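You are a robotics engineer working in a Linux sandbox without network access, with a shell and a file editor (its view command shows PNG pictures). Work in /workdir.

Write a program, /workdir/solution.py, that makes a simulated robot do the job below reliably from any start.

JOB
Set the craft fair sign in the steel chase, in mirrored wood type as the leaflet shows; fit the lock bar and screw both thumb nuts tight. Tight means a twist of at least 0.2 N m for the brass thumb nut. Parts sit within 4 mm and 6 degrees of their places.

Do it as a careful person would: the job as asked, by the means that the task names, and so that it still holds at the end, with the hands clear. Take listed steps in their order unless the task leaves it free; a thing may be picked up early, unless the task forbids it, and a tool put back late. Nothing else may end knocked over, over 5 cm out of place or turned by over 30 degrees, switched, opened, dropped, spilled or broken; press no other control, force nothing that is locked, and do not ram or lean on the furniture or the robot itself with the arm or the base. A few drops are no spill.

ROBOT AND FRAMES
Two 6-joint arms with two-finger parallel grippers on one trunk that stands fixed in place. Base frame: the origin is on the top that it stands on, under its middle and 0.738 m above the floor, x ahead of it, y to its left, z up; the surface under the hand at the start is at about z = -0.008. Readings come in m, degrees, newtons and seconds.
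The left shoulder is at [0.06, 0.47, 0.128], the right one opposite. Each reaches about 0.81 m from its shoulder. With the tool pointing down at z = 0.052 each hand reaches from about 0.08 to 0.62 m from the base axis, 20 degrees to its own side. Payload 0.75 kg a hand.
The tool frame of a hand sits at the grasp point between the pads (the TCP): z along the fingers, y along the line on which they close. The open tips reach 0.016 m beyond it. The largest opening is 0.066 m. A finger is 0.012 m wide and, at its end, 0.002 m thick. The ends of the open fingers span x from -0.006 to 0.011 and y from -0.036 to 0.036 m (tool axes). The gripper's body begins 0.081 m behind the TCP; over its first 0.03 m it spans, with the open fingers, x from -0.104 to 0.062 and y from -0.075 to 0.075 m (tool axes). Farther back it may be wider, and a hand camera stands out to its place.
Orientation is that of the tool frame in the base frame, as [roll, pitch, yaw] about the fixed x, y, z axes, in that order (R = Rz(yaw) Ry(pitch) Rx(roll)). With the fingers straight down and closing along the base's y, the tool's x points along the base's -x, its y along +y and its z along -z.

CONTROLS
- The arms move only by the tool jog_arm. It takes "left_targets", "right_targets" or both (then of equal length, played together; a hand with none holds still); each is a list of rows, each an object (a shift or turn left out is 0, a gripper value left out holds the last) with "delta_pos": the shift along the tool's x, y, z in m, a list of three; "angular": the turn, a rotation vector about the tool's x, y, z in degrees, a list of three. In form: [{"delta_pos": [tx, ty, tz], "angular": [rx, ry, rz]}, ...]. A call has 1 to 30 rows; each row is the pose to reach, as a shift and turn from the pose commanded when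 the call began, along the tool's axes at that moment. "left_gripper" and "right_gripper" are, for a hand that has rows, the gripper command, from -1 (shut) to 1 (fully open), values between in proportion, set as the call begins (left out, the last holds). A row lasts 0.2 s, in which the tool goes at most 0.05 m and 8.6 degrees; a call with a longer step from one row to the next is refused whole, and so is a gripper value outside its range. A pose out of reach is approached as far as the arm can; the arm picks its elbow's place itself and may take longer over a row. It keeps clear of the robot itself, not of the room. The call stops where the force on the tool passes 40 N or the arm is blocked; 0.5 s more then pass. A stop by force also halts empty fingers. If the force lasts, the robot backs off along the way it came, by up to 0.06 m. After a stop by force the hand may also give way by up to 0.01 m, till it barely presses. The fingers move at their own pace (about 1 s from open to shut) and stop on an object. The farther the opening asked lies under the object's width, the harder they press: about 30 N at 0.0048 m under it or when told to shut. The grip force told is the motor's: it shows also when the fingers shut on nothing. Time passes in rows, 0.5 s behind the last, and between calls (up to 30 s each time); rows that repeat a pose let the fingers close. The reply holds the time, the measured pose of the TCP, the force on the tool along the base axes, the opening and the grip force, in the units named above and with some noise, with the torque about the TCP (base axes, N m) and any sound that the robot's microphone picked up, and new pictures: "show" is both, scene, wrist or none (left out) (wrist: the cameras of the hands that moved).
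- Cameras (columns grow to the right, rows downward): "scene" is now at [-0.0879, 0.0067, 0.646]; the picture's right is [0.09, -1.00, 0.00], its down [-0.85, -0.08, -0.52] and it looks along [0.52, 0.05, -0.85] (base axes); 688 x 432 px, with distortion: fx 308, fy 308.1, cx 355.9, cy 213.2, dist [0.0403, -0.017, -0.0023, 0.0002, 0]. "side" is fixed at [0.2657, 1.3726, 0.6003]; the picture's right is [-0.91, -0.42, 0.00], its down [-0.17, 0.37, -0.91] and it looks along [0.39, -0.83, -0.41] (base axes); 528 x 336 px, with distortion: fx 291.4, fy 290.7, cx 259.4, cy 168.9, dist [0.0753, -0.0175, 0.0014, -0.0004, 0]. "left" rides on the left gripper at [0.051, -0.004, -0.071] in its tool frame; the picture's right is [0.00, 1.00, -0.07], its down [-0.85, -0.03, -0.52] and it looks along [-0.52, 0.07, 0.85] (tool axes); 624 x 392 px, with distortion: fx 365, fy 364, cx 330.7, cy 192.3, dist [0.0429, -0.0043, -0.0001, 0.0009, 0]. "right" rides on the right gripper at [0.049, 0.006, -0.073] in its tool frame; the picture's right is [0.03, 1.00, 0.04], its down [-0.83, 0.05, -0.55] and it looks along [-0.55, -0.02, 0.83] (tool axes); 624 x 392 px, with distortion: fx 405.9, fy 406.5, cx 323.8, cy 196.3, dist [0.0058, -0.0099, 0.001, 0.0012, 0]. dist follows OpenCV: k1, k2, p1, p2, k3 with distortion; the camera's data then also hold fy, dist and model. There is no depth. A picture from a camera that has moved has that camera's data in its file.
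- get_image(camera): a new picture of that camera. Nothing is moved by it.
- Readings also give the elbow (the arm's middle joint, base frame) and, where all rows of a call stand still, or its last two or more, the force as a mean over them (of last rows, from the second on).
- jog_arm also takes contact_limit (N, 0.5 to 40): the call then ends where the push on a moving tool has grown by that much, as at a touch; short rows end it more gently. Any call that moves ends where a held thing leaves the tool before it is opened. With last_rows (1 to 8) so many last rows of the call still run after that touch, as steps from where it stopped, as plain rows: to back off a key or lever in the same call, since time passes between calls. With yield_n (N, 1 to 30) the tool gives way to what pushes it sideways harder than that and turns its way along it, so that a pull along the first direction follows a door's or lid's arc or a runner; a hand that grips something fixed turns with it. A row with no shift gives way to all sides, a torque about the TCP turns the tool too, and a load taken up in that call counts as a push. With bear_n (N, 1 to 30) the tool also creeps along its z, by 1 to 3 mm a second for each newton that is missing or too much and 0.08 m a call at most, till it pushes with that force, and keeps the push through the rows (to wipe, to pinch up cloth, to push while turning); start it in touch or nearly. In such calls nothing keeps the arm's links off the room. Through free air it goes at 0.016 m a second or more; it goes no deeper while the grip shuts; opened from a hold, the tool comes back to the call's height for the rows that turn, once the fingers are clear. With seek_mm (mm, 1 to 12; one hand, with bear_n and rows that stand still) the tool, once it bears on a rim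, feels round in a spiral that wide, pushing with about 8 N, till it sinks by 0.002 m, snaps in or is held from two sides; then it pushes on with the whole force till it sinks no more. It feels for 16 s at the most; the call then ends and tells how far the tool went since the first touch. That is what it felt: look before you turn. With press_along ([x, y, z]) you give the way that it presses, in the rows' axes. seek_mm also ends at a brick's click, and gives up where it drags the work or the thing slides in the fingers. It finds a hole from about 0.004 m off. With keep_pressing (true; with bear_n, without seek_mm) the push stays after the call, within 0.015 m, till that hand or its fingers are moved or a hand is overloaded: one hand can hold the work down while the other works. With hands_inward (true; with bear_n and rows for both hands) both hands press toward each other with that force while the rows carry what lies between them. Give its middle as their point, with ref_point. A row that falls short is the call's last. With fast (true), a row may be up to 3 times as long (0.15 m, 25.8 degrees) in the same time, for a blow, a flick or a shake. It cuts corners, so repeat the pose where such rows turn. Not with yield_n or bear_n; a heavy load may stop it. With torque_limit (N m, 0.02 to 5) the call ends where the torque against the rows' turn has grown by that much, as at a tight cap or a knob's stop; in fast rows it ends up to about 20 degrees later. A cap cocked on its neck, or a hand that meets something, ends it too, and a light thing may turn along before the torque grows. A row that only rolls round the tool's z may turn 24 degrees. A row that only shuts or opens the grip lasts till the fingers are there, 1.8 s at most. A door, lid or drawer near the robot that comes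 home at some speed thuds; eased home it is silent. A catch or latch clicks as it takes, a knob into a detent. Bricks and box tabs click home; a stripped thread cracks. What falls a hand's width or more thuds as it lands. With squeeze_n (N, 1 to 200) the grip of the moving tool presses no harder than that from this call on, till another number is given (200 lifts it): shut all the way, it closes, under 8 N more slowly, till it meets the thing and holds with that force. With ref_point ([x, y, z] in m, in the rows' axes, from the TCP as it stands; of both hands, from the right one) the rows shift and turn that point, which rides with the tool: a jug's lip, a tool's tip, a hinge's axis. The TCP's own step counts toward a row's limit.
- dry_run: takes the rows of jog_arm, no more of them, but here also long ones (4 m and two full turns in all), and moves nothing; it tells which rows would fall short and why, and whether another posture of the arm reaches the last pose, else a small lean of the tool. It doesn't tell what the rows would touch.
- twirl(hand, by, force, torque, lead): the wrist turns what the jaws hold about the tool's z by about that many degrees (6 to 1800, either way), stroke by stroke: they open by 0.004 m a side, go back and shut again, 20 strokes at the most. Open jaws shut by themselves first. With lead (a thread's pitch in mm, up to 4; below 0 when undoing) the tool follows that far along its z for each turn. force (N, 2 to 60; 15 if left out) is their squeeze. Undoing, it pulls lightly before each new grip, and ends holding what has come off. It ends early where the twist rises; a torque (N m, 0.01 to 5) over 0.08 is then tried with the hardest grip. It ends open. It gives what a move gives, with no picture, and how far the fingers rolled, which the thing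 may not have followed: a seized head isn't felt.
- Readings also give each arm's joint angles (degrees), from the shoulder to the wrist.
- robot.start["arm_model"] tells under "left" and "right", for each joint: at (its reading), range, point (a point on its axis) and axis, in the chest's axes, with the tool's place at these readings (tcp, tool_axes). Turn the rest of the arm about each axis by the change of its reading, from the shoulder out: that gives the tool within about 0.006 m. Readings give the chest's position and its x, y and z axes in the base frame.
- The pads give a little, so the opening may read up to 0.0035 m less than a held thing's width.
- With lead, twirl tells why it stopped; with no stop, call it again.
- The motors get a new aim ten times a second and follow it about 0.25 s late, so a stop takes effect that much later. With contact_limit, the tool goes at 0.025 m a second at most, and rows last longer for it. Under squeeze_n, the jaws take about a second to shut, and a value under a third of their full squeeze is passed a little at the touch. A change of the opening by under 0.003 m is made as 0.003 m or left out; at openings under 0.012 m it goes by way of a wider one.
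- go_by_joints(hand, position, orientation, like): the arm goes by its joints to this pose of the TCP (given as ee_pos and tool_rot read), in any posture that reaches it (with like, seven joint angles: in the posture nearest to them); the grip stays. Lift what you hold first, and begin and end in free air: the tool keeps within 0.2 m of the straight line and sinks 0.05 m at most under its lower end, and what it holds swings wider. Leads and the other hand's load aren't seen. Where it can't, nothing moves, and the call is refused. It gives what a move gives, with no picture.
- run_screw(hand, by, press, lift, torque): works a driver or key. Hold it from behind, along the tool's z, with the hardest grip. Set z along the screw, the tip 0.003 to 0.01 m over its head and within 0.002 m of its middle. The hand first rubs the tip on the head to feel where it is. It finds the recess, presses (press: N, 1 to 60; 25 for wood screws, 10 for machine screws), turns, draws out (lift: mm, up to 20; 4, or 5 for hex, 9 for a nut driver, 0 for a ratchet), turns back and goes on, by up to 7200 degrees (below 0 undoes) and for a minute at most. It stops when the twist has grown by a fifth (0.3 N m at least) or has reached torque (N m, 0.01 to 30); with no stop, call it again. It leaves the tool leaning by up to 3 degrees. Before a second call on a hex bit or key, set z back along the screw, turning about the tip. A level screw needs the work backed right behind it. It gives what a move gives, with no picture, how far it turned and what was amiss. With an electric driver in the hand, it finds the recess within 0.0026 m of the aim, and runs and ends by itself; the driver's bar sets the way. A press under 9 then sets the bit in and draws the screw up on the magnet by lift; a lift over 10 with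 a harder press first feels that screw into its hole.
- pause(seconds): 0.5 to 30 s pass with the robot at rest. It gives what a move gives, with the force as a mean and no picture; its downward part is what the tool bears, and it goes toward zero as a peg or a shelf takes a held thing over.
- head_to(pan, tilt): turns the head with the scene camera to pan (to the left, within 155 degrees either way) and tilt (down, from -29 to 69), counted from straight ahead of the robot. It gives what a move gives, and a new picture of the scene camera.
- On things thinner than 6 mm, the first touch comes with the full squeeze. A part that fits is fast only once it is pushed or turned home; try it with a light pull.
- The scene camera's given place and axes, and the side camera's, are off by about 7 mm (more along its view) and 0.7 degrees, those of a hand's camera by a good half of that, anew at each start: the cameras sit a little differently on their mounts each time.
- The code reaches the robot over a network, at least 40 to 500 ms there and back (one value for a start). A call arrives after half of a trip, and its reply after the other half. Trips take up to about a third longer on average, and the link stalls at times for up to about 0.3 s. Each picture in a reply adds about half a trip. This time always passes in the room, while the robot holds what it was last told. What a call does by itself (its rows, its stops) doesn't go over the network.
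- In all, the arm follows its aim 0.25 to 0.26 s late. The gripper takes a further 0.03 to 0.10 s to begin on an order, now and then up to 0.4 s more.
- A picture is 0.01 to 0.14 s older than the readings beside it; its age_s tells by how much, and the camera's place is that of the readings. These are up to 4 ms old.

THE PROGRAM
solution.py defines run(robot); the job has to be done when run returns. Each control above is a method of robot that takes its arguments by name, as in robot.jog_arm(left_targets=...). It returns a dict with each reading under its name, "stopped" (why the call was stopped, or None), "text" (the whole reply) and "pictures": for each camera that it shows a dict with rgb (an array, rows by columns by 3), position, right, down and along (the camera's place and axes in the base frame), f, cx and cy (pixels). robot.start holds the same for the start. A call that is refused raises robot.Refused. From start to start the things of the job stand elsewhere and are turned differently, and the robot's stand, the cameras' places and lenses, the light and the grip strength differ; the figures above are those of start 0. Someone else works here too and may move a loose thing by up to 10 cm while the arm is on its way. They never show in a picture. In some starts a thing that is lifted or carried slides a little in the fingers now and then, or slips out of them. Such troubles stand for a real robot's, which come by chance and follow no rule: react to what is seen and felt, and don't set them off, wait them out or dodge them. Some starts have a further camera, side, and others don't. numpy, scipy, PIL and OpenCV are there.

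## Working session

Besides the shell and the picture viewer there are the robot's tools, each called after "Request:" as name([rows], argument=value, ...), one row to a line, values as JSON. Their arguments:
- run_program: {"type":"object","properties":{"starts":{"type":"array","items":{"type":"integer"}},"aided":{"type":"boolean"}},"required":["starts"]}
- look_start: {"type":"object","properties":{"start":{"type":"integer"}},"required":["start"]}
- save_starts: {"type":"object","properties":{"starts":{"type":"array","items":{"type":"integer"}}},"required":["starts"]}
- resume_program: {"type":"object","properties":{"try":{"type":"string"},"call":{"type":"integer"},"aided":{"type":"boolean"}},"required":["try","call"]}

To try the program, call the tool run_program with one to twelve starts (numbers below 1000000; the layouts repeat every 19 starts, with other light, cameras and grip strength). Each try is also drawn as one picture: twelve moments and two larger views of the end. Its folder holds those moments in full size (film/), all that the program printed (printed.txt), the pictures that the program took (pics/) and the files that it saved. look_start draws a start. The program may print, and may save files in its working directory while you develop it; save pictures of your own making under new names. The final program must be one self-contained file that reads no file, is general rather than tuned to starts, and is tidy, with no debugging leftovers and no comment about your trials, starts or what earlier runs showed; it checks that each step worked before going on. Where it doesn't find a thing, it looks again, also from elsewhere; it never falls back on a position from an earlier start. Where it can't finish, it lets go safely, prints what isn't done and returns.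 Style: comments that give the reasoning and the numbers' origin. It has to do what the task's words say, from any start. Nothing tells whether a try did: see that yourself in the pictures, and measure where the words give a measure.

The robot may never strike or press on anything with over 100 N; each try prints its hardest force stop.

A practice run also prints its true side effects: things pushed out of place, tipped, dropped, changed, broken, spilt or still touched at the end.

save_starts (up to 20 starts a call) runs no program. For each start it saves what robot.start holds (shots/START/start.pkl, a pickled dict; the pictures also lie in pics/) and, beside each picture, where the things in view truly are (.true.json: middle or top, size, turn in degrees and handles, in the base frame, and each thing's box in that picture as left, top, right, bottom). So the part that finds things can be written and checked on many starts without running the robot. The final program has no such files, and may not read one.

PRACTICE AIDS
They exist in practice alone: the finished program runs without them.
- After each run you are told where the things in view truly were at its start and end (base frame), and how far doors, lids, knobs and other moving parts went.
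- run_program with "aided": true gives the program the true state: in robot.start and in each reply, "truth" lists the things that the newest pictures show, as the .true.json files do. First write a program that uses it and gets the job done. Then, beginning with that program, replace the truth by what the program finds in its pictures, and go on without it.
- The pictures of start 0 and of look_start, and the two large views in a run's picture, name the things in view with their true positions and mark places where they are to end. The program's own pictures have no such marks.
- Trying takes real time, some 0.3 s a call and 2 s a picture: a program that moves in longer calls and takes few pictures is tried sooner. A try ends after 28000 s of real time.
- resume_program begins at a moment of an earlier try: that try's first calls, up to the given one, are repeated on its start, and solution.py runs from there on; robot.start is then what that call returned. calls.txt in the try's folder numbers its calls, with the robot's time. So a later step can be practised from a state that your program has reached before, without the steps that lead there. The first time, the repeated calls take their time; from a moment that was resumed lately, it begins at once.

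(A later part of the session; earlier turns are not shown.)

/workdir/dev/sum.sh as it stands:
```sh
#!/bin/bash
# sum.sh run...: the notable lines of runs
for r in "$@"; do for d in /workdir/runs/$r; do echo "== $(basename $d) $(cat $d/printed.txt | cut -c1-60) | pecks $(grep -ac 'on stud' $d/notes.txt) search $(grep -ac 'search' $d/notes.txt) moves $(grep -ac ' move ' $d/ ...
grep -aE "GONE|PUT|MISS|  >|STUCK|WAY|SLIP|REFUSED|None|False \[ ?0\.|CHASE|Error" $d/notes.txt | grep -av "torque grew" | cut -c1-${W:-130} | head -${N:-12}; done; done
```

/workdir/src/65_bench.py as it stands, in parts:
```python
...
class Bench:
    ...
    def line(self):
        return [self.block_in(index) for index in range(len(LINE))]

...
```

Request:
run_program(starts=[103,110,111,120,121,124], aided=true)

```text
start 103: the program ran to its end; ended at 1428 s after 571 calls; force stops 0; side effects: none; picture: runs/032_start103/film.png
truly, at the start (base frame, m): steel type chase middle [0.327, 0.098, 0.024], turned -80.0 degrees; letter r block middle [0.296, -0.289, 0.019], turned 30.0 degrees; letter i block middle [0.311, 0.464, 0.019], turned 122.0 degrees; letter a block middle [0.387, -0.254, 0.019], turned -33.0 degrees; letter f block middle [0.403, 0.387, 0.019], turned 134.0 degrees; flower block middle [0.211, -0.247, 0.019], turned -52.0 degrees; letter t block middle [0.234, 0.495, 0.019], turned 80.0 degrees; letter f block middle [0.395, -0.185, 0.019], turned 74.0 degrees; letter a block middle [0.228, 0.317, 0.019], turned 59.0 degrees; letter r block middle [0.273, -0.223, 0.019], turned 30.0 degrees; letter c block middle [0.263, 0.377, 0.019], turned 28.0 degrees; lock bar middle [0.238, 0.082, 0.013], turned 94.0 degrees; brass thumb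 nut middle [0.402, 0.159, 0.015], turned -52.0 degrees; brass thumb nut middle [0.474, -0.062, 0.015], turned 122.0 degrees; blue work board middle [0.359, 0.092, 0.001], turned -89.0 degrees; typesetting leaflet middle [0.668, 0.067, 0.128], turned -91.0 degrees
truly, at the end (base frame, m): steel type chase middle [0.326, 0.098, 0.024], turned -80.0 degrees; letter r block middle [0.346, 0.013, 0.029], turned -80.0 degrees; letter i block middle [0.314, 0.191, 0.029], turned 100.0 degrees; letter a block middle [0.341, 0.042, 0.029], turned -80.0 degrees; letter f block middle [0.322, 0.144, 0.029], turned -80.0 degrees; flower block middle [0.327, 0.117, 0.029], turned -80.0 degrees; letter t block middle [0.332, 0.09, 0.029], turned -80.0 degrees; letter f block middle [0.336, 0.067, 0.029], turned -80.0 degrees; letter a block middle [0.317, 0.17, 0.029], turned -80.0 degrees; letter r block middle [0.31, 0.212, 0.029], turned -80.0 degrees; letter c block middle [0.351, -0.014, 0.029], turned -80.0 degrees; lock bar middle [0.301, 0.094, 0.023], turned 100.0 degrees; brass thumb nut middle [0.271, 0.261, 0.037], turned -77.0 degrees; brass thumb nut middle [0.332, -0.074, 0.037], turned -16.0 degrees; purple t-shirt middle [0.347, -0.474, 0.028], its own corners (two of the hem, then the upper outer ends) [[0.26, -0.484, -0.003], [0.334, -0.469, -0.003], [0.396, -0.572, -0.004], [0.286, -0.4, -0.004]], the middle of its top edge [0.436, -0.498, -0.003], 21% lying open; blue work board middle [0.359, 0.093, 0.001], turned -89.0 degrees
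The sign is set, the lock bar is on and both thumb nuts are tight.

start 110: the program ran to its end; ended at 1797 s after 676 calls; force stops 0; side effects: none; picture: runs/032_start110/film.png
truly, at the start (base frame, m): steel type chase middle [0.327, 0.199, 0.026], turned -89.0 degrees; letter r block middle [0.178, -0.186, 0.01], turned 105.0 degrees; letter i block middle [0.183, 0.595, 0.016], turned -61.0 degrees; letter a block middle [0.274, 0.579, 0.022], turned -46.0 degrees; letter f block middle [0.331, 0.458, 0.022], turned 157.0 degrees; flower block middle [0.376, -0.034, 0.022], turned -146.0 degrees; letter t block middle [0.366, 0.59, 0.022], turned 95.0 degrees; letter f block middle [0.368, -0.204, 0.022], turned 24.0 degrees; letter a block middle [0.227, 0.516, 0.022], turned 9.0 degrees; letter r block middle [0.283, -0.256, 0.012], turned 39.0 degrees; letter c block middle [0.334, -0.136, 0.022], turned -86.0 degrees; lock bar middle [0.236, 0.198, 0.016], turned 92.0 degrees; brass thumb nut middle [0.509, 0.36, 0.018], turned 115.0 degrees; brass thumb nut middle [0.477, 0.235, 0.018], turned -116.0 degrees; purple t-shirt middle [0.352, -0.365, 0.031], its own corners (two of the hem, then the upper outer ends) [[0.265, -0.375, 0.0], [0.339, -0.36, 0.0], [0.4, -0.463, 0.0], [0.292, -0.291, 0.0]], the middle of its top edge [0.441, -0.389, 0.0], 21% lying open; blue work board middle [0.371, 0.2, 0.005], turned -89.0 degrees
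truly, at the end (base frame, m): steel type chase middle [0.326, 0.199, 0.026], turned -89.0 degrees; letter r block middle [0.329, 0.309, 0.031], turned -89.0 degrees; letter i block middle [0.329, 0.289, 0.031], turned 91.0 degrees; letter a block middle [0.331, 0.144, 0.031], turned -89.0 degrees; letter f block middle [0.33, 0.244, 0.031], turned -89.0 degrees; flower block middle [0.33, 0.218, 0.031], turned 91.0 degrees; letter t block middle [0.331, 0.19, 0.031], turned -89.0 degrees; letter f block middle [0.331, 0.168, 0.031], turned -89.0 degrees; letter a block middle [0.33, 0.268, 0.031], turned -89.0 degrees; letter r block middle [0.331, 0.116, 0.031], turned -89.0 degrees; letter c block middle [0.332, 0.09, 0.031], turned -89.0 degrees; lock bar middle [0.301, 0.199, 0.026], turned 91.0 degrees; brass thumb nut middle [0.3, 0.363, 0.039], turned 125.0 degrees; brass thumb nut middle [0.304, 0.035, 0.039], turned -154.0 degrees; purple t-shirt middle [0.352, -0.365, 0.031], its own corners (two of the hem, then the upper outer ends) [[0.265, -0.375, 0.0], [0.339, -0.36, 0.0], [0.4, -0.463, 0.0], [0.292, -0.291, 0.0]], the middle of its top edge [0.441, -0.389, 0.0], 21% lying open; blue work board middle [0.371, 0.2, 0.005], turned -89.0 degrees
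The sign is set, the lock bar is on and both thumb nuts are tight.

start 111: the program ran to its end; ended at 1774 s after 613 calls; force stops 0; side effects: none; picture: runs/032_start111/film.png
truly, at the start (base frame, m): steel type chase middle [0.322, 0.145, 0.027], turned -95.0 degrees; letter r block middle [0.285, 0.362, 0.023], turned 115.0 degrees; letter i block middle [0.22, 0.422, 0.023], turned -34.0 degrees; letter a block middle [0.272, -0.164, 0.023], turned 159.0 degrees; letter f block middle [0.435, 0.456, 0.023], turned 110.0 degrees; flower block middle [0.39, -0.131, 0.023], turned 72.0 degrees; letter t block middle [0.273, -0.238, 0.023], turned -118.0 degrees; letter f block middle [0.35, -0.248, 0.023], turned -121.0 degrees; letter a block middle [0.34, 0.531, 0.023], turned 38.0 degrees; letter r block middle [0.154, -0.065, 0.013], turned -133.0 degrees; letter c block middle [0.227, 0.512, 0.023], turned 147.0 degrees; lock bar middle [0.231, 0.136, 0.017], turned 85.0 degrees; brass thumb nut middle [0.427, 0.184, 0.019], turned 76.0 degrees; brass thumb nut middle [0.456, -0.023, 0.019], turned -151.0 degrees; blue work board middle [0.353, 0.144, 0.006], turned -92.0 degrees; purple t-shirt middle [0.31, -0.419, 0.032], its own corners (two of the hem, then the upper outer ends) [[0.222, -0.425, 0.001], [0.297, -0.413, 0.001], [0.353, -0.519, 0.001], [0.253, -0.342, 0.001]], the middle of its top edge [0.397, -0.447, 0.002], 21% lying open
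truly, at the end (base frame, m): steel type chase middle [0.319, 0.146, 0.027], turned -96.0 degrees; letter r block middle [0.334, 0.252, 0.032], turned -96.0 degrees; letter i block middle [0.332, 0.233, 0.032], turned 84.0 degrees; letter a block middle [0.318, 0.092, 0.032], turned -96.0 degrees; letter f block middle [0.327, 0.188, 0.032], turned -96.0 degrees; flower block middle [0.325, 0.163, 0.032], turned 84.0 degrees; letter t block middle [0.322, 0.137, 0.032], turned -96.0 degrees; letter f block middle [0.32, 0.116, 0.032], turned -96.0 degrees; letter a block middle [0.33, 0.212, 0.032], turned -96.0 degrees; letter r block middle [0.315, 0.064, 0.032], turned -96.0 degrees; letter c block middle [0.312, 0.038, 0.032], turned -96.0 degrees; lock bar middle [0.296, 0.149, 0.027], turned 84.0 degrees; brass thumb nut middle [0.311, 0.306, 0.04], turned 52.0 degrees; brass thumb nut middle [0.28, -0.01, 0.04], turned 14.0 degrees; purple t-shirt middle [0.31, -0.419, 0.032], its own corners (two of the hem, then the upper outer ends) [[0.222, -0.425, 0.001], [0.297, -0.413, 0.001], [0.353, -0.519, 0.001], [0.253, -0.342, 0.001]], the middle of its top edge [0.397, -0.447, 0.002], 21% lying open; blue work board middle [0.354, 0.144, 0.006], turned -92.0 degrees
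The sign is set, the lock bar is on and both thumb nuts are tight.

start 120: the program ran to its end; ended at 1516 s after 616 calls; force stops 0; side effects: none; picture: runs/032_start120/film.png
truly, at the start (base frame, m): steel type chase middle [0.329, 0.096, 0.027], turned -93.0 degrees; letter r block middle [0.295, -0.231, 0.022], turned 12.0 degrees; letter i block middle [0.197, 0.501, 0.022], turned 80.0 degrees; letter a block middle [0.241, -0.319, 0.022], turned 53.0 degrees; letter f block middle [0.361, 0.499, 0.022], turned -91.0 degrees; flower block middle [0.348, -0.228, 0.022], turned 149.0 degrees; letter t block middle [0.189, 0.306, 0.022], turned -36.0 degrees; letter f block middle [0.314, 0.468, 0.022], turned 82.0 degrees; letter a block middle [0.251, 0.412, 0.022], turned -145.0 degrees; letter r block middle [0.163, -0.202, 0.012], turned -126.0 degrees; letter c block middle [0.378, -0.295, 0.022], turned 44.0 degrees; lock bar middle [0.226, 0.097, 0.017], turned 93.0 degrees; brass thumb nut middle [0.436, -0.073, 0.019], turned -91.0 degrees; brass thumb nut middle [0.463, 0.095, 0.019], turned 165.0 degrees; blue work board middle [0.361, 0.101, 0.005], turned -88.0 degrees; typesetting leaflet middle [0.654, 0.087, 0.132], turned -91.0 degrees
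truly, at the end (base frame, m): steel type chase middle [0.329, 0.096, 0.027], turned -93.0 degrees; letter r block middle [0.339, 0.206, 0.032], turned -93.0 degrees; letter i block middle [0.338, 0.186, 0.032], turned -93.0 degrees; letter a block middle [0.33, 0.041, 0.032], turned -93.0 degrees; letter f block middle [0.332, 0.065, 0.032], turned -93.0 degrees; flower block middle [0.334, 0.114, 0.032], turned 87.0 degrees; letter t block middle [0.333, 0.087, 0.032], turned -93.0 degrees; letter f block middle [0.336, 0.14, 0.032], turned -93.0 degrees; letter a block middle [0.337, 0.165, 0.032], turned -93.0 degrees; letter r block middle [0.329, 0.013, 0.032], turned -93.0 degrees; letter c block middle [0.327, -0.012, 0.032], turned -93.0 degrees; lock bar middle [0.305, 0.098, 0.026], turned 87.0 degrees; brass thumb nut middle [0.296, -0.065, 0.039], turned 52.0 degrees; brass thumb nut middle [0.314, 0.261, 0.039], turned -150.0 degrees; purple t-shirt middle [0.352, -0.464, 0.031], its own corners (two of the hem, then the upper outer ends) [[0.265, -0.475, 0.0], [0.339, -0.459, 0.0], [0.402, -0.561, 0.0], [0.291, -0.39, 0.0]], the middle of its top edge [0.441, -0.487, 0.001], 21% lying open; blue work board middle [0.362, 0.101, 0.005], turned -88.0 degrees
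The sign is set, the lock bar is on and both thumb nuts are tight.

start 121: the program ran to its end; ended at 1716 s after 588 calls; force stops 0; side effects: none; picture: runs/032_start121/film.png
truly, at the start (base frame, m): steel type chase middle [0.295, 0.036, 0.022], turned -92.0 degrees; letter r block middle [0.292, -0.238, 0.017], turned -112.0 degrees; letter i block middle [0.298, 0.421, 0.017], turned 105.0 degrees; letter a block middle [0.401, -0.216, 0.017], turned -112.0 degrees; letter f block middle [0.41, 0.352, 0.017], turned -82.0 degrees; flower block middle [0.259, 0.447, 0.017], turned -69.0 degrees; letter t block middle [0.225, 0.383, 0.017], turned 46.0 degrees; letter f block middle [0.154, -0.06, 0.011], turned -91.0 degrees; letter a block middle [0.29, -0.356, 0.017], turned -85.0 degrees; letter r block middle [0.361, -0.326, 0.017], turned -106.0 degrees; letter c block middle [0.298, 0.301, 0.017], turned 88.0 degrees; lock bar middle [0.213, 0.041, 0.011], turned 92.0 degrees; brass thumb nut middle [0.416, -0.084, 0.013], turned 40.0 degrees; brass thumb nut middle [0.466, 0.125, 0.013], turned -126.0 degrees; blue work board middle [0.339, 0.035, 0.0], turned -92.0 degrees; typesetting leaflet middle [0.636, 0.024, 0.126], turned -92.0 degrees
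truly, at the end (base frame, m): steel type chase middle [0.294, 0.037, 0.022], turned -92.0 degrees; letter r block middle [0.301, 0.148, 0.026], turned -92.0 degrees; letter i block middle [0.3, 0.128, 0.026], turned 88.0 degrees; letter a block middle [0.3, 0.106, 0.026], turned -92.0 degrees; letter f block middle [0.297, 0.005, 0.026], turned -92.0 degrees; flower block middle [0.298, 0.055, 0.026], turned -92.0 degrees; letter t block middle [0.298, 0.027, 0.026], turned -92.0 degrees; letter f block middle [0.299, 0.081, 0.026], turned -92.0 degrees; letter a block middle [0.296, -0.02, 0.026], turned -92.0 degrees; letter r block middle [0.295, -0.048, 0.026], turned -92.0 degrees; letter c block middle [0.295, -0.076, 0.026], turned -92.0 degrees; lock bar middle [0.268, 0.038, 0.021], turned 88.0 degrees; brass thumb nut middle [0.264, -0.128, 0.034], turned 175.0 degrees; brass thumb nut middle [0.273, 0.203, 0.034], turned 147.0 degrees; purple t-shirt middle [0.297, -0.503, 0.026], its own corners (two of the hem, then the upper outer ends) [[0.21, -0.509, -0.005], [0.284, -0.497, -0.005], [0.34, -0.604, -0.005], [0.24, -0.426, -0.005]], the middle of its top edge [0.384, -0.532, -0.005], 21% lying open
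The sign is set, the lock bar is on and both thumb nuts are tight.

start 124: the program ran to its end; ended at 1449 s after 617 calls; force stops 0; side effects: none; picture: runs/032_start124/film.png
truly, at the start (base frame, m): steel type chase middle [0.324, 0.176, 0.024], turned -94.0 degrees; letter r block middle [0.352, -0.18, 0.019], turned 86.0 degrees; letter i block middle [0.215, 0.567, 0.019], turned -149.0 degrees; letter a block middle [0.399, -0.202, 0.019], turned 158.0 degrees; letter f block middle [0.329, 0.547, 0.019], turned -79.0 degrees; flower block middle [0.327, -0.284, 0.015], turned 16.0 degrees; letter t block middle [0.234, -0.255, 0.019], turned -76.0 degrees; letter f block middle [0.27, 0.426, 0.019], turned -174.0 degrees; letter a block middle [0.213, 0.496, 0.019], turned 1.0 degrees; letter r block middle [0.308, -0.09, 0.019], turned 33.0 degrees; letter c block middle [0.207, 0.43, 0.019], turned 87.0 degrees; lock bar middle [0.175, 0.155, 0.006], turned -90.0 degrees; brass thumb nut middle [0.504, 0.108, 0.015], turned -137.0 degrees; brass thumb nut middle [0.46, -0.031, 0.015], turned -67.0 degrees; blue work board middle [0.367, 0.158, 0.001], turned -90.0 degrees; purple t-shirt middle [0.341, -0.406, 0.028], its own corners (two of the hem, then the upper outer ends) [[0.254, -0.415, -0.004], [0.328, -0.401, -0.003], [0.388, -0.505, -0.004], [0.282, -0.331, -0.004]], the middle of its top edge [0.429, -0.431, -0.003], 21% lying open
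truly, at the end (base frame, m): steel type chase middle [0.325, 0.176, 0.024], turned -94.0 degrees; letter r block middle [0.323, 0.089, 0.029], turned -94.0 degrees; letter i block middle [0.335, 0.27, 0.029], turned -94.0 degrees; letter a block middle [0.325, 0.118, 0.029], turned -94.0 degrees; letter f block middle [0.327, 0.144, 0.029], turned -94.0 degrees; flower block middle [0.33, 0.195, 0.029], turned 86.0 degrees; letter t block middle [0.328, 0.167, 0.029], turned -94.0 degrees; letter f block middle [0.332, 0.222, 0.029], turned -94.0 degrees; letter a block middle [0.334, 0.248, 0.029], turned -94.0 degrees; letter r block middle [0.337, 0.291, 0.029], turned -94.0 degrees; letter c block middle [0.321, 0.06, 0.029], turned -94.0 degrees; lock bar middle [0.298, 0.178, 0.023], turned 86.0 degrees; brass thumb nut middle [0.311, 0.349, 0.037], turned -61.0 degrees; brass thumb nut middle [0.287, 0.007, 0.037], turned -64.0 degrees; purple t-shirt middle [0.341, -0.406, 0.028], its own corners (two of the hem, then the upper outer ends) [[0.254, -0.415, -0.004], [0.328, -0.401, -0.003], [0.388, -0.505, -0.004], [0.282, -0.331, -0.004]], the middle of its top edge [0.429, -0.431, -0.003], 21% lying open; blue work board middle [0.367, 0.158, 0.001], turned -90.0 degrees
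The sign is set, the lock bar is on and both thumb nuts are tight.
```

```bash
cd /workdir && cat > dev/pulls.py <<'EOF'
import sys,glob,re
for d in sorted(sum((glob.glob('/workdir/runs/'+a) for a in sys.argv[1:]),[])):
    print('==',d.split('/')[-1]);line='';on=False
    for l in open(d+'/notes.txt',errors='ignore'):
        w=l.split()
        if len(w)<2: continue
        if 'torque grew' in l: on=True;line+=' STOP'
        elif w[1]=='stroke' and not line.endswith('STOP') and on: line+=' stroke'
        elif w[1]=='nut' and on: line+='\n   '+l[l.rindex('['):].strip()
        elif w[1]=='twist': line+=' %s/%s'%(w[2].replace('0.','.'),w[-1][1:-1]);dr=l[l.index('['):l.index(']')+1]
        elif w[1]=='whole' and on: print(line,dr);line='';on=False
        elif w[1]=='shut': F=w[-1]
        elif w[1]=='>' : print(l[:200].strip())
    print(' F',F)
EOF
python3 dev/pulls.py '032_*'
```

```text
== 032_start103
 STOP
   [-60.0, 122.0] .20/4.1 .22/4.1 .25/4.1 .25/4.3 .20/4.1 .15/4.1 .17/4.0 .08/3.8 .06/3.5 .17/3.5 .33/3.3 .36/3.3 .37/3.5 .40/3.5 .46/3.5 [0.28 0.68]
 STOP
   [-77.0, -9.0] .29/3.3 .31/3.3 .38/3.3 .42/3.5 [ 0.13 -0.34]
 F 33.2
== 032_start110
 STOP
   [141.0, -116.0] .24/3.2 .23/3.5 .16/3.5 .00/3.2 .00/3.2 .00/3.0 -.08/2.5 .09/2.5 .19/2.5 .28/2.5 .33/2.5 .30/2.7 .25/3.0
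   [134.0, -116.0] -.07/2.5 .11/2.5 .26/2.5 .24/2.5 .37/2.5 .35/2.7 .33/3.0
   [130.0, -116.0] .25/2.5 .39/2.5 .36/3.0
   [127.0, -116.0] .03/3.0 .03/2.7 .19/2.5 .33/2.5 .31/2.5 .35/2.7 .29/3.0 [ 0.01 -0.34]
485   > jog_arm stopped in row 8 (left hand): the held thing left the tool; the commanded pose is now the measured one
 STOP
   [125.0, -133.0] .03/2.7 .08/2.5 .17/2.5 .22/2.5 .27/2.5 .30/2.5 .26/2.7 .22/3.0
   [125.0, -140.0] .02/2.5 .13/2.5 .17/2.5 .29/2.5 .25/2.7 .23/2.7 .23/3.0
   [125.0, -144.0] .02/2.7 .10/2.5 .20/2.5 .27/2.5 .30/2.5 .29/2.7 .25/3.0
   [125.0, -148.0] .03/2.5 .18/2.5 .26/2.5 .28/2.5 .30/2.7 .23/3.0
   [125.0, -152.0] -.05/2.7 .08/2.5 .22/2.5 .37/2.5 .36/2.7 .23/3.0 [-0.09  1.35]
 F 21.6
== 032_start111
 STOP
   [64.0, -151.0] .15/2.6 .16/2.6 .05/2.2 .07/1.8 .01/1.8 .16/1.8 .20/1.5 .26/1.5 .33/1.8 .33/1.8 .45/1.8 [-0.21 -0.16]
 STOP
   [53.0, 24.0] .21/2.6 .06/2.2 .16/2.2 .00/1.8 .20/1.8 .26/1.5 .31/1.5
   [53.0, 21.0] .17/1.8 .24/1.5 .30/1.5 .31/1.8 .33/1.8 .29/1.8 [-4.03  0.73]
 F 33.4
== 032_start120
 STOP
   [-91.0, -138.0] .15/2.4 .20/2.4 .30/2.4 .40/2.4 .40/2.4 .43/2.5 [-0.05  0.  ]
 STOP
   [67.0, -150.0] .12/2.4 .13/2.2 .24/2.2 .22/2.4 .29/2.4 .37/2.4 .32/2.4 .44/2.4 [-0.2   0.04]
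 F 33.2
== 032_start121
 STOP
   [40.0, 170.0] .22/2.7 .16/2.7 .25/2.7 .25/2.7 .30/2.9 .40/2.9 .41/2.9 .38/2.9 .30/3.1 .25/3.1 .33/3.3
   [40.0, 151.0] .18/3.5 .15/3.3 .10/3.1 .15/3.1 .14/2.9 .21/2.7 .28/2.7 .36/2.7 .48/2.9 [-0.2   1.75]
 STOP
   [-168.0, 147.0] .20/3.5 .20/3.5 .20/3.5 .09/3.5 .09/3.3 .00/3.1 .01/2.9 .05/2.7 .20/2.7 .30/2.7 .26/2.7 .40/2.9 .28/2.9 .34/2.9 .37/3.1
   [179.0, 147.0] .11/3.1 .02/2.9 .09/2.7 .20/2.7 .22/2.7 .31/2.7 .43/2.9 [-1.04 -0.2 ]
 F 27.8
== 032_start124
 STOP
   [-45.0, -67.0] .24/4.1 .30/4.1 .32/4.1 .36/4.1 .34/4.4 .37/4.4 .26/4.4 .30/4.4 .22/4.4 .21/4.1 .11/4.1 .08/3.5 .14/3.5 .23/3.5 .36/3.5
   [-60.0, -68.0] .22/3.5 .45/3.5 [-0.07 -0.03]
 STOP
   [-61.0, -56.0] .20/3.2 .32/3.2 .36/3.5 .40/3.5 .47/3.5 [-0.9   0.05]
 F 33.1
```

```bash
cd /workdir && tail -42 runs/032_start111/notes.txt | cut -c1-220; cat dev/jlog.py; cat dev/cmdlog.py; N=8 dev/sum.sh '032_*' | cut -c1-150
```

```text
513   nut [-0.15 -0.06] 5.13 0.52 [53.0, 53.0]
517   stroke 149.20 0.03 [-0.8, -3.2, 5.3] [ 0.14 -0.47 -0.05]
520   chase [0. 0. 0.] 0 5
520   nut [-0.11 -0.07] 4.43 0.46 [53.0, 115.0]
528   stroke 149.66 0.04 [0.5, 4.6, 7.8] [-0.3   1.15 -1.73]
532   chase [0. 0. 0.] 0 5
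532   nut [-0.12 -0.05] 3.62 0.43 [53.0, 173.0]
537   stroke 149.50 0.06 [0.2, -0.4, 9.7] [ 0.13  0.63 -2.01]
541   chase [0. 0. 0.] 0 6
541   nut [-0.16 -0.05] 2.79 0.55 [53.0, -122.0]
545   stroke 149.32 0.05 [2.1, 3.9, 8.2] [ 0.22  0.36 -1.44]
549   chase [0. 0. 0.] 0 5
549   nut [-0.08 -0.05] 2.10 0.38 [53.0, -61.0]
555   stroke 149.05 0.10 [0.3, 1.1, 5.5] [-0.16  0.05 -2.07]
559   chase [0. 0. 0.] 0 5
559   nut [-0.07 -0.05] 1.33 0.47 [53.0, -2.0]
563   stroke 149.05 0.05 [2.0, 3.7, 10.0] [-0.    0.4  -2.15]
567   chase [0. 0. 0.] 0 6
567   nut [-0.07 -0.04] 0.58 0.39 [53.0, 61.0]
571   > jog_arm stopped in row 6 (right hand): the torque grew by the amount asked; the commanded pose is now the measured one
571   stroke -101.00 -0.23 [0.4, 1.4, 3.2] [0.32 0.   0.94]
574   chase [0. 0. 0.] 0 6
574   nut [-0.05 -0.04] 0.52 0.33 [53.0, 24.0]
578   twist 0.21 lag 0.52 [-0.03  0.02] 22.60
579   twist 0.06 lag 0.48 [-0.   -0.03] 22.20
580   twist 0.16 lag 0.44 [-1.42 -0.02] 22.20
581   twist 0.00 lag 0.36 [-1.58 -0.1 ] 21.80
582   twist 0.20 lag 0.50 [-1.68 -0.11] 21.80
583   twist 0.26 lag 0.57 [-1.73 -0.12] 21.50
584   twist 0.31 lag 0.59 [-2.88  0.38] 21.50
587   chase [0. 0. 0.] 0 5
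587   nut [-1.82  0.83] 1.06 1.81 [53.0, 21.0]
592   twist 0.17 lag 0.41 [-0.12  0.07] 21.80
593   twist 0.24 lag 0.52 [-0.18  0.06] 21.50
594   twist 0.30 lag 0.60 [-0.34 -0.06] 21.50
595   twist 0.31 lag 0.65 [-0.42 -0.1 ] 21.80
596   twist 0.33 lag 0.66 [-0.59 -0.05] 21.80
597   twist 0.29 lag 0.56 [-4.03  0.73] 21.80
600   chase [0. 0. 0.] 0 5
612   whole chase [-2.83  0.78 -1.13] 0.91
612 inspected [-0.1   0.06 -0.    0.11] [-0.14 -0.03  0.    0.04] [-0.37 -0.14  0.    0.08] [-0.49 -0.15  0.    0.02] [-0.56 -0.17 -0.    0.08] [-0.44 -0.24 -0.    0.15] [-0.53 -0.21  0.    0.04] [-0.25 -0.31  0.    0.01
613 end: sim 1773.90 real 2110.68 cpu 74.58
# jlog.py run first last: per call, change of command and of reading for each joint
exec(open('/workdir/dev/lib.py').read())
def jlog(run):
    R=records(run);L={h:Linkage(s) for h,s in SIDES.items()};C={h:rpose(R[0][2],h) for h in L};last=R[0][2];out=[]
    for n,(name,k,r) in enumerate(R):
        if not n or isinstance(r,str): continue
        if name=='go_by_joints': C[k['hand']]=frame(Rotation.from_euler('xyz',k['orientation'],degrees=True).as_matrix(),1000*np.array(k['position']))
        elif name=='jog_arm':
            for h in L:
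                if h+'_targets' in k:
                    rows=[C[h]]+[C[h]@frame(spin(np.array(t['angular'])*DEGREE),1000*np.array(t['delta_pos'])) for t in k[h+'_targets']]
                    C[h]=rpose(r,h) if r['stopped'] else rows[-1]
                    out.append(dict(n=n,h=h,c=np.array([L[h].joints(p) for p in rows]),q0=L[h].joints(rpose(last,h)),q=L[h].joints(rpose(r,h)),t=r['time'],t0=last['time'],stop=bool(r['stopped']) or 'out of reach' in r['text'],F=np.array(r[h+'_ft_force']),M=np.array(r[h+'_moment']),w=1000*r[h+'_width'],pos=rpose(r,h)[:3,3],pos0=rpose(last,h)[:3,3],ja=r.get(h+'_joint angles')))
        last=r
    return out
if __name__=='__main__' and len(sys.argv)>3:
    for e in jlog(sys.argv[1]):
        if int(sys.argv[2])<=e['n']<=int(sys.argv[3]):
            sag,tr=Linkage.friction(e['q'])
            print(e['n'],e['h'][0],len(e['c'])-1,'dc',(e['c'][-1]-e['c'][0])[:5],'dq',(e['q']-e['q0'])[:5],'lead',(e['c'][-1]-e['q']+sag)[:5],'dp',(e['pos']-e['pos0']).round(1))
# cmdlog.py run first last: commanded and read joints, forces
exec(open('/workdir/dev/lib.py').read())
R=records(sys.argv[1]);a,b=int(sys.argv[2]),int(sys.argv[3])
L={h:Linkage(s) for h,s in SIDES.items()}
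C={h:rpose(R[0][2],h) for h in L}
for n,(name,k,r) in enumerate(R):
    if not n or isinstance(r,str): continue
    hs=[]
    if name=='go_by_joints':
        C[k['hand']]=frame(Rotation.from_euler('xyz',k['orientation'],degrees=True).as_matrix(),1000*np.array(k['position']));hs=[k['hand']]
    elif name=='jog_arm':
        for h in L:
            if h+'_targets' in k:
                t=k[h+'_targets'][-1];hs.append(h)
                C[h]=C[h]@frame(spin(np.array(t['angular'])*DEGREE),1000*np.array(t['delta_pos']))
                if r['stopped']: C[h]=rpose(r,h)
    elif 'hand' in k: hs=[k['hand']]
    if a<=n<=b:
        for h in hs:
            P=rpose(r,h);q=L[h].joints(P);c=L[h].joints(C[h]);sag,tr=Linkage.friction(q)
            print(n,h[0],len(k.get(h+'_targets',[])),'t%.1f'%r['time'],'pos',P[:3,3],'cmd-pos',C[h][:3,3]-P[:3,3],'lead/trail',(c-q+sag)/tr,'F',np.array(r[h+'_ft_force']),'w %.1f'%(1000*r[h+'_width']),'STOP' if r['stopped'] else '')
== 032_start103 The sign is set, the lock bar is on and both thumb nuts are  | pecks 3 search 0 moves 19 strokes 18 | / 0.20 0.22 0.25 0.25 0.20 0.15 
== 032_start110 The sign is set, the lock bar is on and both thumb nuts are  | pecks 3 search 5 moves 20 strokes 14 | / 0.24 0.23 0.16 0.00 0.00 0.00 
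87   held None None
247   placed False [ 0.01  0.01 -1.36 -2.08  1.95  0.  ]
485   > jog_arm stopped in row 8 (left hand): the held thing left the tool; the commanded pose is now the measured one
485   PUT AWAY [0.0]
== 032_start111 The sign is set, the lock bar is on and both thumb nuts are  | pecks 3 search 7 moves 22 strokes 14 | / 0.15 0.16 0.05 0.07 0.01 0.16 
249   GONE
272   placed False [ 0.15  4.58 -5.52 25.2  -0.83 -0.  ]
== 032_start120 The sign is set, the lock bar is on and both thumb nuts are  | pecks 3 search 14 moves 20 strokes 18 | / 0.15 0.20 0.30 0.40 0.40 0.43
86   GONE
276   placed False [ 0.29 -0.04 -4.71  1.79 13.15  0.  ]
== 032_start121 The sign is set, the lock bar is on and both thumb nuts are  | pecks 6 search 0 moves 18 strokes 18 | / 0.22 0.16 0.25 0.25 0.30 0.40 
== 032_start124 The sign is set, the lock bar is on and both thumb nuts are  | pecks 3 search 2 moves 23 strokes 16 | / 0.24 0.30 0.32 0.36 0.34 0.37 
```

```bash
cd /workdir && python3 dev/cmdlog.py 032_start111 570 601 | cut -c1-200; python3 dev/jlog.py 032_start111 574 599 | cut -c1-200
```

```text
570 r 1 t1620.6 pos [280.6  -6.4  57.5] cmd-pos [0.51 0.91 1.42] lead/trail [ 0.05  1.19  0.97 -0.23 -1.05  0.17] F [ 1.2  5.2 11.4] w 22.2 
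571 r 30 t1623.0 pos [281.2  -6.3  57. ] cmd-pos [0. 0. 0.] lead/trail [0.   1.37 0.93 0.   0.   0.  ] F [0.4 1.4 3.2] w 21.5 STOP
572 r 2 t1624.4 pos [280.7  -6.2  58.3] cmd-pos [ 1.97  2.9  11.7 ] lead/trail [-0.07  0.16  0.02 -0.68 -0.4  11.29] F [ 2.7  5.9 -3.7] w 34.4 
573 r 3 t1626.1 pos [281.3  -5.6  60. ] cmd-pos [ 1.37  2.3  10.  ] lead/trail [ 0.09  0.39 -0.06 -0.64  0.44  9.62] F [-0.8  0.  -4.7] w 34.4 
574 r 1 t1627.3 pos [280.8  -5.4  61.2] cmd-pos [ 1.94  2.74 11.81] lead/trail [ 0.03  0.1   0.2  -1.04 -0.66  9.16] F [ 0.8  0.6 -5.2] w 34.4 
575 r 1 t1628.8 pos [279.5  -7.4  59. ] cmd-pos [-2.45 -0.85  0.06] lead/trail [ 1.19  1.24  1.33 -0.17  1.26 12.13] F [3.8 7.9 0.6] w 34.4 
576 r 1 t1630.0 pos [278.9  -8.6  57.8] cmd-pos [-0.73 -1.49 -1.38] lead/trail [-0.1   1.44  1.29  0.27  0.93 11.92] F [3.1 6.4 0.7] w 34.4 
577 r 2 t1631.4 pos [278.5  -8.5  57.7] cmd-pos [ 1.86  2.89 12.99] lead/trail [ 0.07 -0.02  0.03 -0.93 -0.16  2.12] F [2.8 7.3 0.4] w 22.6 
578 r 30 t1638.5 pos [278.5  -8.5  57.7] cmd-pos [ 1.78  3.01 13.  ] lead/trail [ 0.34  0.03 -0.18 -1.48  0.2  20.24] F [ 1.5  1.9 -1. ] w 22.6 
579 r 30 t1645.6 pos [278.4  -8.4  57.9] cmd-pos [ 1.81  3.04 12.8 ] lead/trail [ 0.17  0.07 -0.23 -1.01  0.23 18.72] F [ -1.7  -3.7 -11. ] w 22.2 
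580 r 30 t1652.6 pos [276.9  -8.2  57.9] cmd-pos [ 3.25  2.97 12.81] lead/trail [-0.52  0.2  -0.69 -1.42  0.59 16.93] F [ 1.2  3.5 -0.2] w 22.2 
581 r 30 t1659.7 pos [276.6  -8.1  58. ] cmd-pos [ 3.5   3.   12.72] lead/trail [-0.99  0.21 -0.69 -0.45  0.42 13.76] F [ 2.3  3.8 -0.4] w 21.8 
582 r 30 t1666.7 pos [276.5  -8.   58. ] cmd-pos [ 3.55  3.03 12.73] lead/trail [-0.73  0.21 -0.69 -1.24  0.35 19.54] F [-0.9 -1.3 -0.3] w 21.8 
583 r 30 t1673.8 pos [276.4  -7.9  58.1] cmd-pos [ 3.61  3.07 12.64] lead/trail [-0.67  0.29 -0.96 -1.48  0.84 22.04] F [ 2.3  6.6 -1.7] w 21.5 
584 r 30 t1680.8 pos [275.2  -7.2  58.2] cmd-pos [ 4.77  2.51 12.55] lead/trail [-1.56  0.21 -0.59 -1.24  0.06 22.73] F [ 1.2  3.  -4.5] w 21.5 
585 r 2 t1682.2 pos [277.3  -7.   60.8] cmd-pos [-0.66  2.79 10.28] lead/trail [ 1.25  0.33 -0.03 -0.38  0.89 10.92] F [ 1.4  4.1 -4.1] w 34.8 
586 r 1 t1683.4 pos [276.9  -6.9  60.9] cmd-pos [-0.26  2.69 10.18] lead/trail [ 1.14  0.34 -0.02 -0.77  0.77  8.9 ] F [ 1.5  4.2 -2.8] w 34.8 
587 r 1 t1684.7 pos [276.   -6.7  61.5] cmd-pos [ 2.32  2.72 12.29] lead/trail [-0.01  0.12 -0.16 -1.58  0.   10.49] F [ 0.6  3.2 -4.2] w 34.8 
588 r 2 t1686.5 pos [279.   -5.3  63.2] cmd-pos [-1.18  2.91  0.76] lead/trail [ 1.99  1.71 -0.63 -1.6   0.97 12.75] F [-2.6 -6.  -1.5] w 34.8 
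589 r 1 t1687.7 pos [277.1  -5.8  61.3] cmd-pos [-4.14 -1.   -7.41] lead/trail [ 2.14  2.19  1.34 -0.24  1.02 14.11] F [0.9 1.1 1.7] w 34.8 
590 r 1 t1688.9 pos [276.1  -7.   56.3] cmd-pos [-0.33 -1.56 -6.9 ] lead/trail [-0.03  2.12  1.37 -0.58 -0.33 12.63] F [1.5 1.4 3.2] w 34.8 
591 r 2 t1690.4 pos [275.7  -7.3  55. ] cmd-pos [ 1.86  3.33 14.21] lead/trail [ 0.04 -0.06 -0.39 -0.53  0.53  2.58] F [ 2.2  6.2 -2. ] w 21.8 
592 r 30 t1697.5 pos [275.6  -7.2  55.1] cmd-pos [ 1.92  3.36 14.12] lead/trail [ 0.26 -0.02 -0.49 -1.24  0.65 15.97] F [ 3.3  7.3 -0.5] w 21.8 
593 r 30 t1704.4 pos [275.5  -7.1  55.1] cmd-pos [ 1.98  3.39 14.12] lead/trail [ 0.2  -0.   -0.56 -1.16  0.75 19.99] F [ 3.5  7.9 -0.2] w 21.5 
594 r 30 t1711.4 pos [275.3  -7.1  55.2] cmd-pos [ 2.16  3.52 14.03] lead/trail [ 0.11  0.06 -0.75 -1.07  0.92 23.38] F [4.5 8.3 0.1] w 21.5 
595 r 30 t1718.4 pos [275.2  -7.   55.2] cmd-pos [ 2.23  3.55 14.04] lead/trail [ 0.19  0.05 -0.71 -1.41  0.75 25.31] F [ 2.   3.5 -0.8] w 21.8 
596 r 30 t1725.5 pos [275.   -6.8  55.2] cmd-pos [ 2.42  3.48 14.05] lead/trail [ 0.01  0.09 -0.85 -1.25  1.04 25.65] F [ 2.7  5.  -0.6] w 21.8 
597 r 30 t1732.5 pos [271.5  -5.7  55.6] cmd-pos [ 5.91  2.52 13.66] lead/trail [-2.38  0.13 -0.81 -0.76  0.21 21.74] F [-1.8 -1.1 -7.6] w 21.8 
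598 r 2 t1733.9 pos [273.2  -6.3  57.9] cmd-pos [-0.26  3.66 10.58] lead/trail [ 1.61  0.27  0.05 -1.39 -0.31 10.32] F [ 1.3  3.1 -4.3] w 34.8 
599 r 2 t1735.3 pos [273.4  -6.   59.3] cmd-pos [-0.46  3.36  9.18] lead/trail [ 1.39  0.48 -0.07 -0.69  0.14  9.17] F [ 1.5  4.1 -4. ] w 34.8 
600 r 1 t1736.5 pos [273.1  -5.4  61.7] cmd-pos [ 1.72  2.37 10.48] lead/trail [-0.02  0.24  0.24 -0.88 -0.4   9.66] F [ 2.4  6.2 -3. ] w 34.8 
601 r 2 t1738.2 pos [272.5  -5.2  63.4] cmd-pos [ 1.99  2.71 11.19] lead/trail [ 0.07  0.22 -0.02 -1.32 -0.31 11.06] F [ 2.1  5.8 -2.6] w 34.8 
574 r 1 dc [-0.02 -0.34  0.03  0.11 -0.11] dq [-0.01 -0.09 -0.09  0.18  0.17] lead [ 0.01  0.08  0.09 -0.18 -0.17] dp [-0.5  0.2  1.2]
575 r 1 dc [0.23 1.02 0.9  0.18 0.57] dq [0.02 0.   0.41 0.03 0.09] lead [ 0.21  1.1   0.57 -0.03  0.32] dp [-1.3 -2.  -2.2]
576 r 1 dc [-0.21  0.21  0.14  0.03  0.07] dq [ 0.02  0.04  0.16 -0.05  0.15] lead [-0.02  1.27  0.56  0.05  0.23] dp [-0.6 -1.2 -1.2]
577 r 2 dc [ 0.02 -1.27 -0.56 -0.05 -0.23] dq [-0.01  0.02 -0.01  0.16  0.04] lead [ 0.01 -0.02  0.01 -0.16 -0.04] dp [-0.4  0.1 -0.1]
578 r 30 dc [ 0.01  0.02 -0.03 -0.    0.01] dq [-0.03 -0.03  0.06  0.09 -0.08] lead [ 0.06  0.03 -0.08 -0.25  0.05] dp [0. 0. 0.]
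579 r 30 dc [ 0.01  0.02 -0.03 -0.    0.01] dq [ 0.04 -0.02 -0.01 -0.08  0.01] lead [ 0.03  0.06 -0.1  -0.17  0.06] dp [-0.1  0.1  0.2]
580 r 30 dc [ 0.01  0.02 -0.03 -0.    0.01] dq [ 0.14 -0.1   0.17  0.07 -0.08] lead [-0.09  0.17 -0.3  -0.24  0.15] dp [-1.5  0.2  0. ]
581 r 30 dc [ 0.01  0.02 -0.03 -0.    0.02] dq [ 0.1   0.01 -0.04 -0.17  0.06] lead [-0.18  0.19 -0.3  -0.08  0.11] dp [-0.3  0.1  0.1]
582 r 30 dc [ 0.01  0.02 -0.04 -0.    0.02] dq [-0.03  0.02 -0.04  0.13  0.03] lead [-0.13  0.18 -0.3  -0.21  0.09] dp [-0.1  0.1  0. ]
583 r 30 dc [ 0.01  0.02 -0.04 -0.    0.02] dq [ 0.   -0.05  0.08  0.04 -0.11] lead [-0.12  0.26 -0.41 -0.25  0.21] dp [-0.1  0.1  0.1]
584 r 30 dc [ 0.01  0.02 -0.04 -0.    0.02] dq [ 0.17  0.1  -0.2  -0.04  0.21] lead [-0.28  0.18 -0.25 -0.21  0.01] dp [-1.2  0.7  0.1]
585 r 2 dc [ 0.28 -0.18  0.25  0.21 -0.01] dq [-0.22 -0.29  0.01  0.06 -0.22] lead [ 0.22  0.29 -0.01 -0.06  0.22] dp [2.1 0.2 2.6]
586 r 1 dc [0. 0. 0. 0. 0.] dq [ 0.02 -0.01 -0.    0.07  0.03] lead [ 0.2   0.3  -0.01 -0.13  0.19] dp [-0.4  0.1  0.1]
587 r 1 dc [-0.2  -0.3   0.01  0.13 -0.19] dq [ 0.   -0.1   0.07  0.27 -0.  ] lead [-0.    0.1  -0.07 -0.27  0.  ] dp [-0.9  0.2  0.6]
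588 r 2 dc [ 0.34  1.42 -0.56 -0.58 -0.  ] dq [-0.02  0.01 -0.36 -0.57 -0.24] lead [ 0.36  1.51 -0.27 -0.27  0.24] dp [3.  1.4 1.7]
589 r 1 dc [0.18 0.63 0.86 0.27 0.29] dq [0.15 0.2  0.01 0.04 0.28] lead [ 0.38  1.93  0.58 -0.04  0.25] dp [-1.9 -0.5 -1.9]
590 r 1 dc [-0.38  0.43  0.15  0.04 -0.25] dq [0.01 0.48 0.13 0.1  0.08] lead [-0.01  1.88  0.59 -0.1  -0.08] dp [-1.  -1.2 -5. ]
591 r 2 dc [ 0.01 -1.88 -0.59  0.1   0.08] dq [-0.01  0.05  0.17  0.09 -0.13] lead [ 0.01 -0.05 -0.17 -0.09  0.13] dp [-0.4 -0.3 -1.3]
592 r 30 dc [ 0.01  0.02 -0.04 -0.    0.02] dq [-0.03 -0.01  0.    0.12 -0.01] lead [ 0.05 -0.02 -0.21 -0.21  0.16] dp [-0.1  0.1  0.1]
593 r 30 dc [ 0.01  0.02 -0.04 -0.    0.02] dq [ 0.02  0.   -0.   -0.01 -0.01] lead [ 0.04 -0.   -0.24 -0.2   0.19] dp [-0.1  0.1  0. ]
594 r 30 dc [ 0.01  0.02 -0.04 -0.    0.02] dq [ 0.03 -0.04  0.04 -0.02 -0.02] lead [ 0.02  0.05 -0.32 -0.18  0.23] dp [-0.2  0.   0.1]
595 r 30 dc [ 0.01  0.02 -0.04 -0.    0.02] dq [-0.01  0.03 -0.06  0.06  0.06] lead [ 0.03  0.04 -0.31 -0.24  0.19] dp [-0.1  0.1  0. ]
596 r 30 dc [ 0.01  0.02 -0.04 -0.    0.02] dq [ 0.04 -0.01  0.02 -0.03 -0.05] lead [ 0.    0.08 -0.37 -0.21  0.26] dp [-0.2  0.2  0. ]
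597 r 30 dc [ 0.01  0.02 -0.04 -0.    0.02] dq [ 0.44 -0.01 -0.06 -0.08  0.23] lead [-0.43  0.11 -0.35 -0.13  0.05] dp [-3.5  1.1  0.4]
598 r 2 dc [ 0.43 -0.11  0.35  0.13 -0.05] dq [-0.29 -0.24 -0.02  0.24  0.08] lead [ 0.29  0.24  0.02 -0.24 -0.08] dp [ 1.7 -0.6  2.3]
599 r 2 dc [0. 0. 0. 0. 0.] dq [ 0.04 -0.19  0.05 -0.12 -0.11] lead [ 0.25  0.43 -0.03 -0.12  0.04] dp [0.2 0.3 1.4]
```

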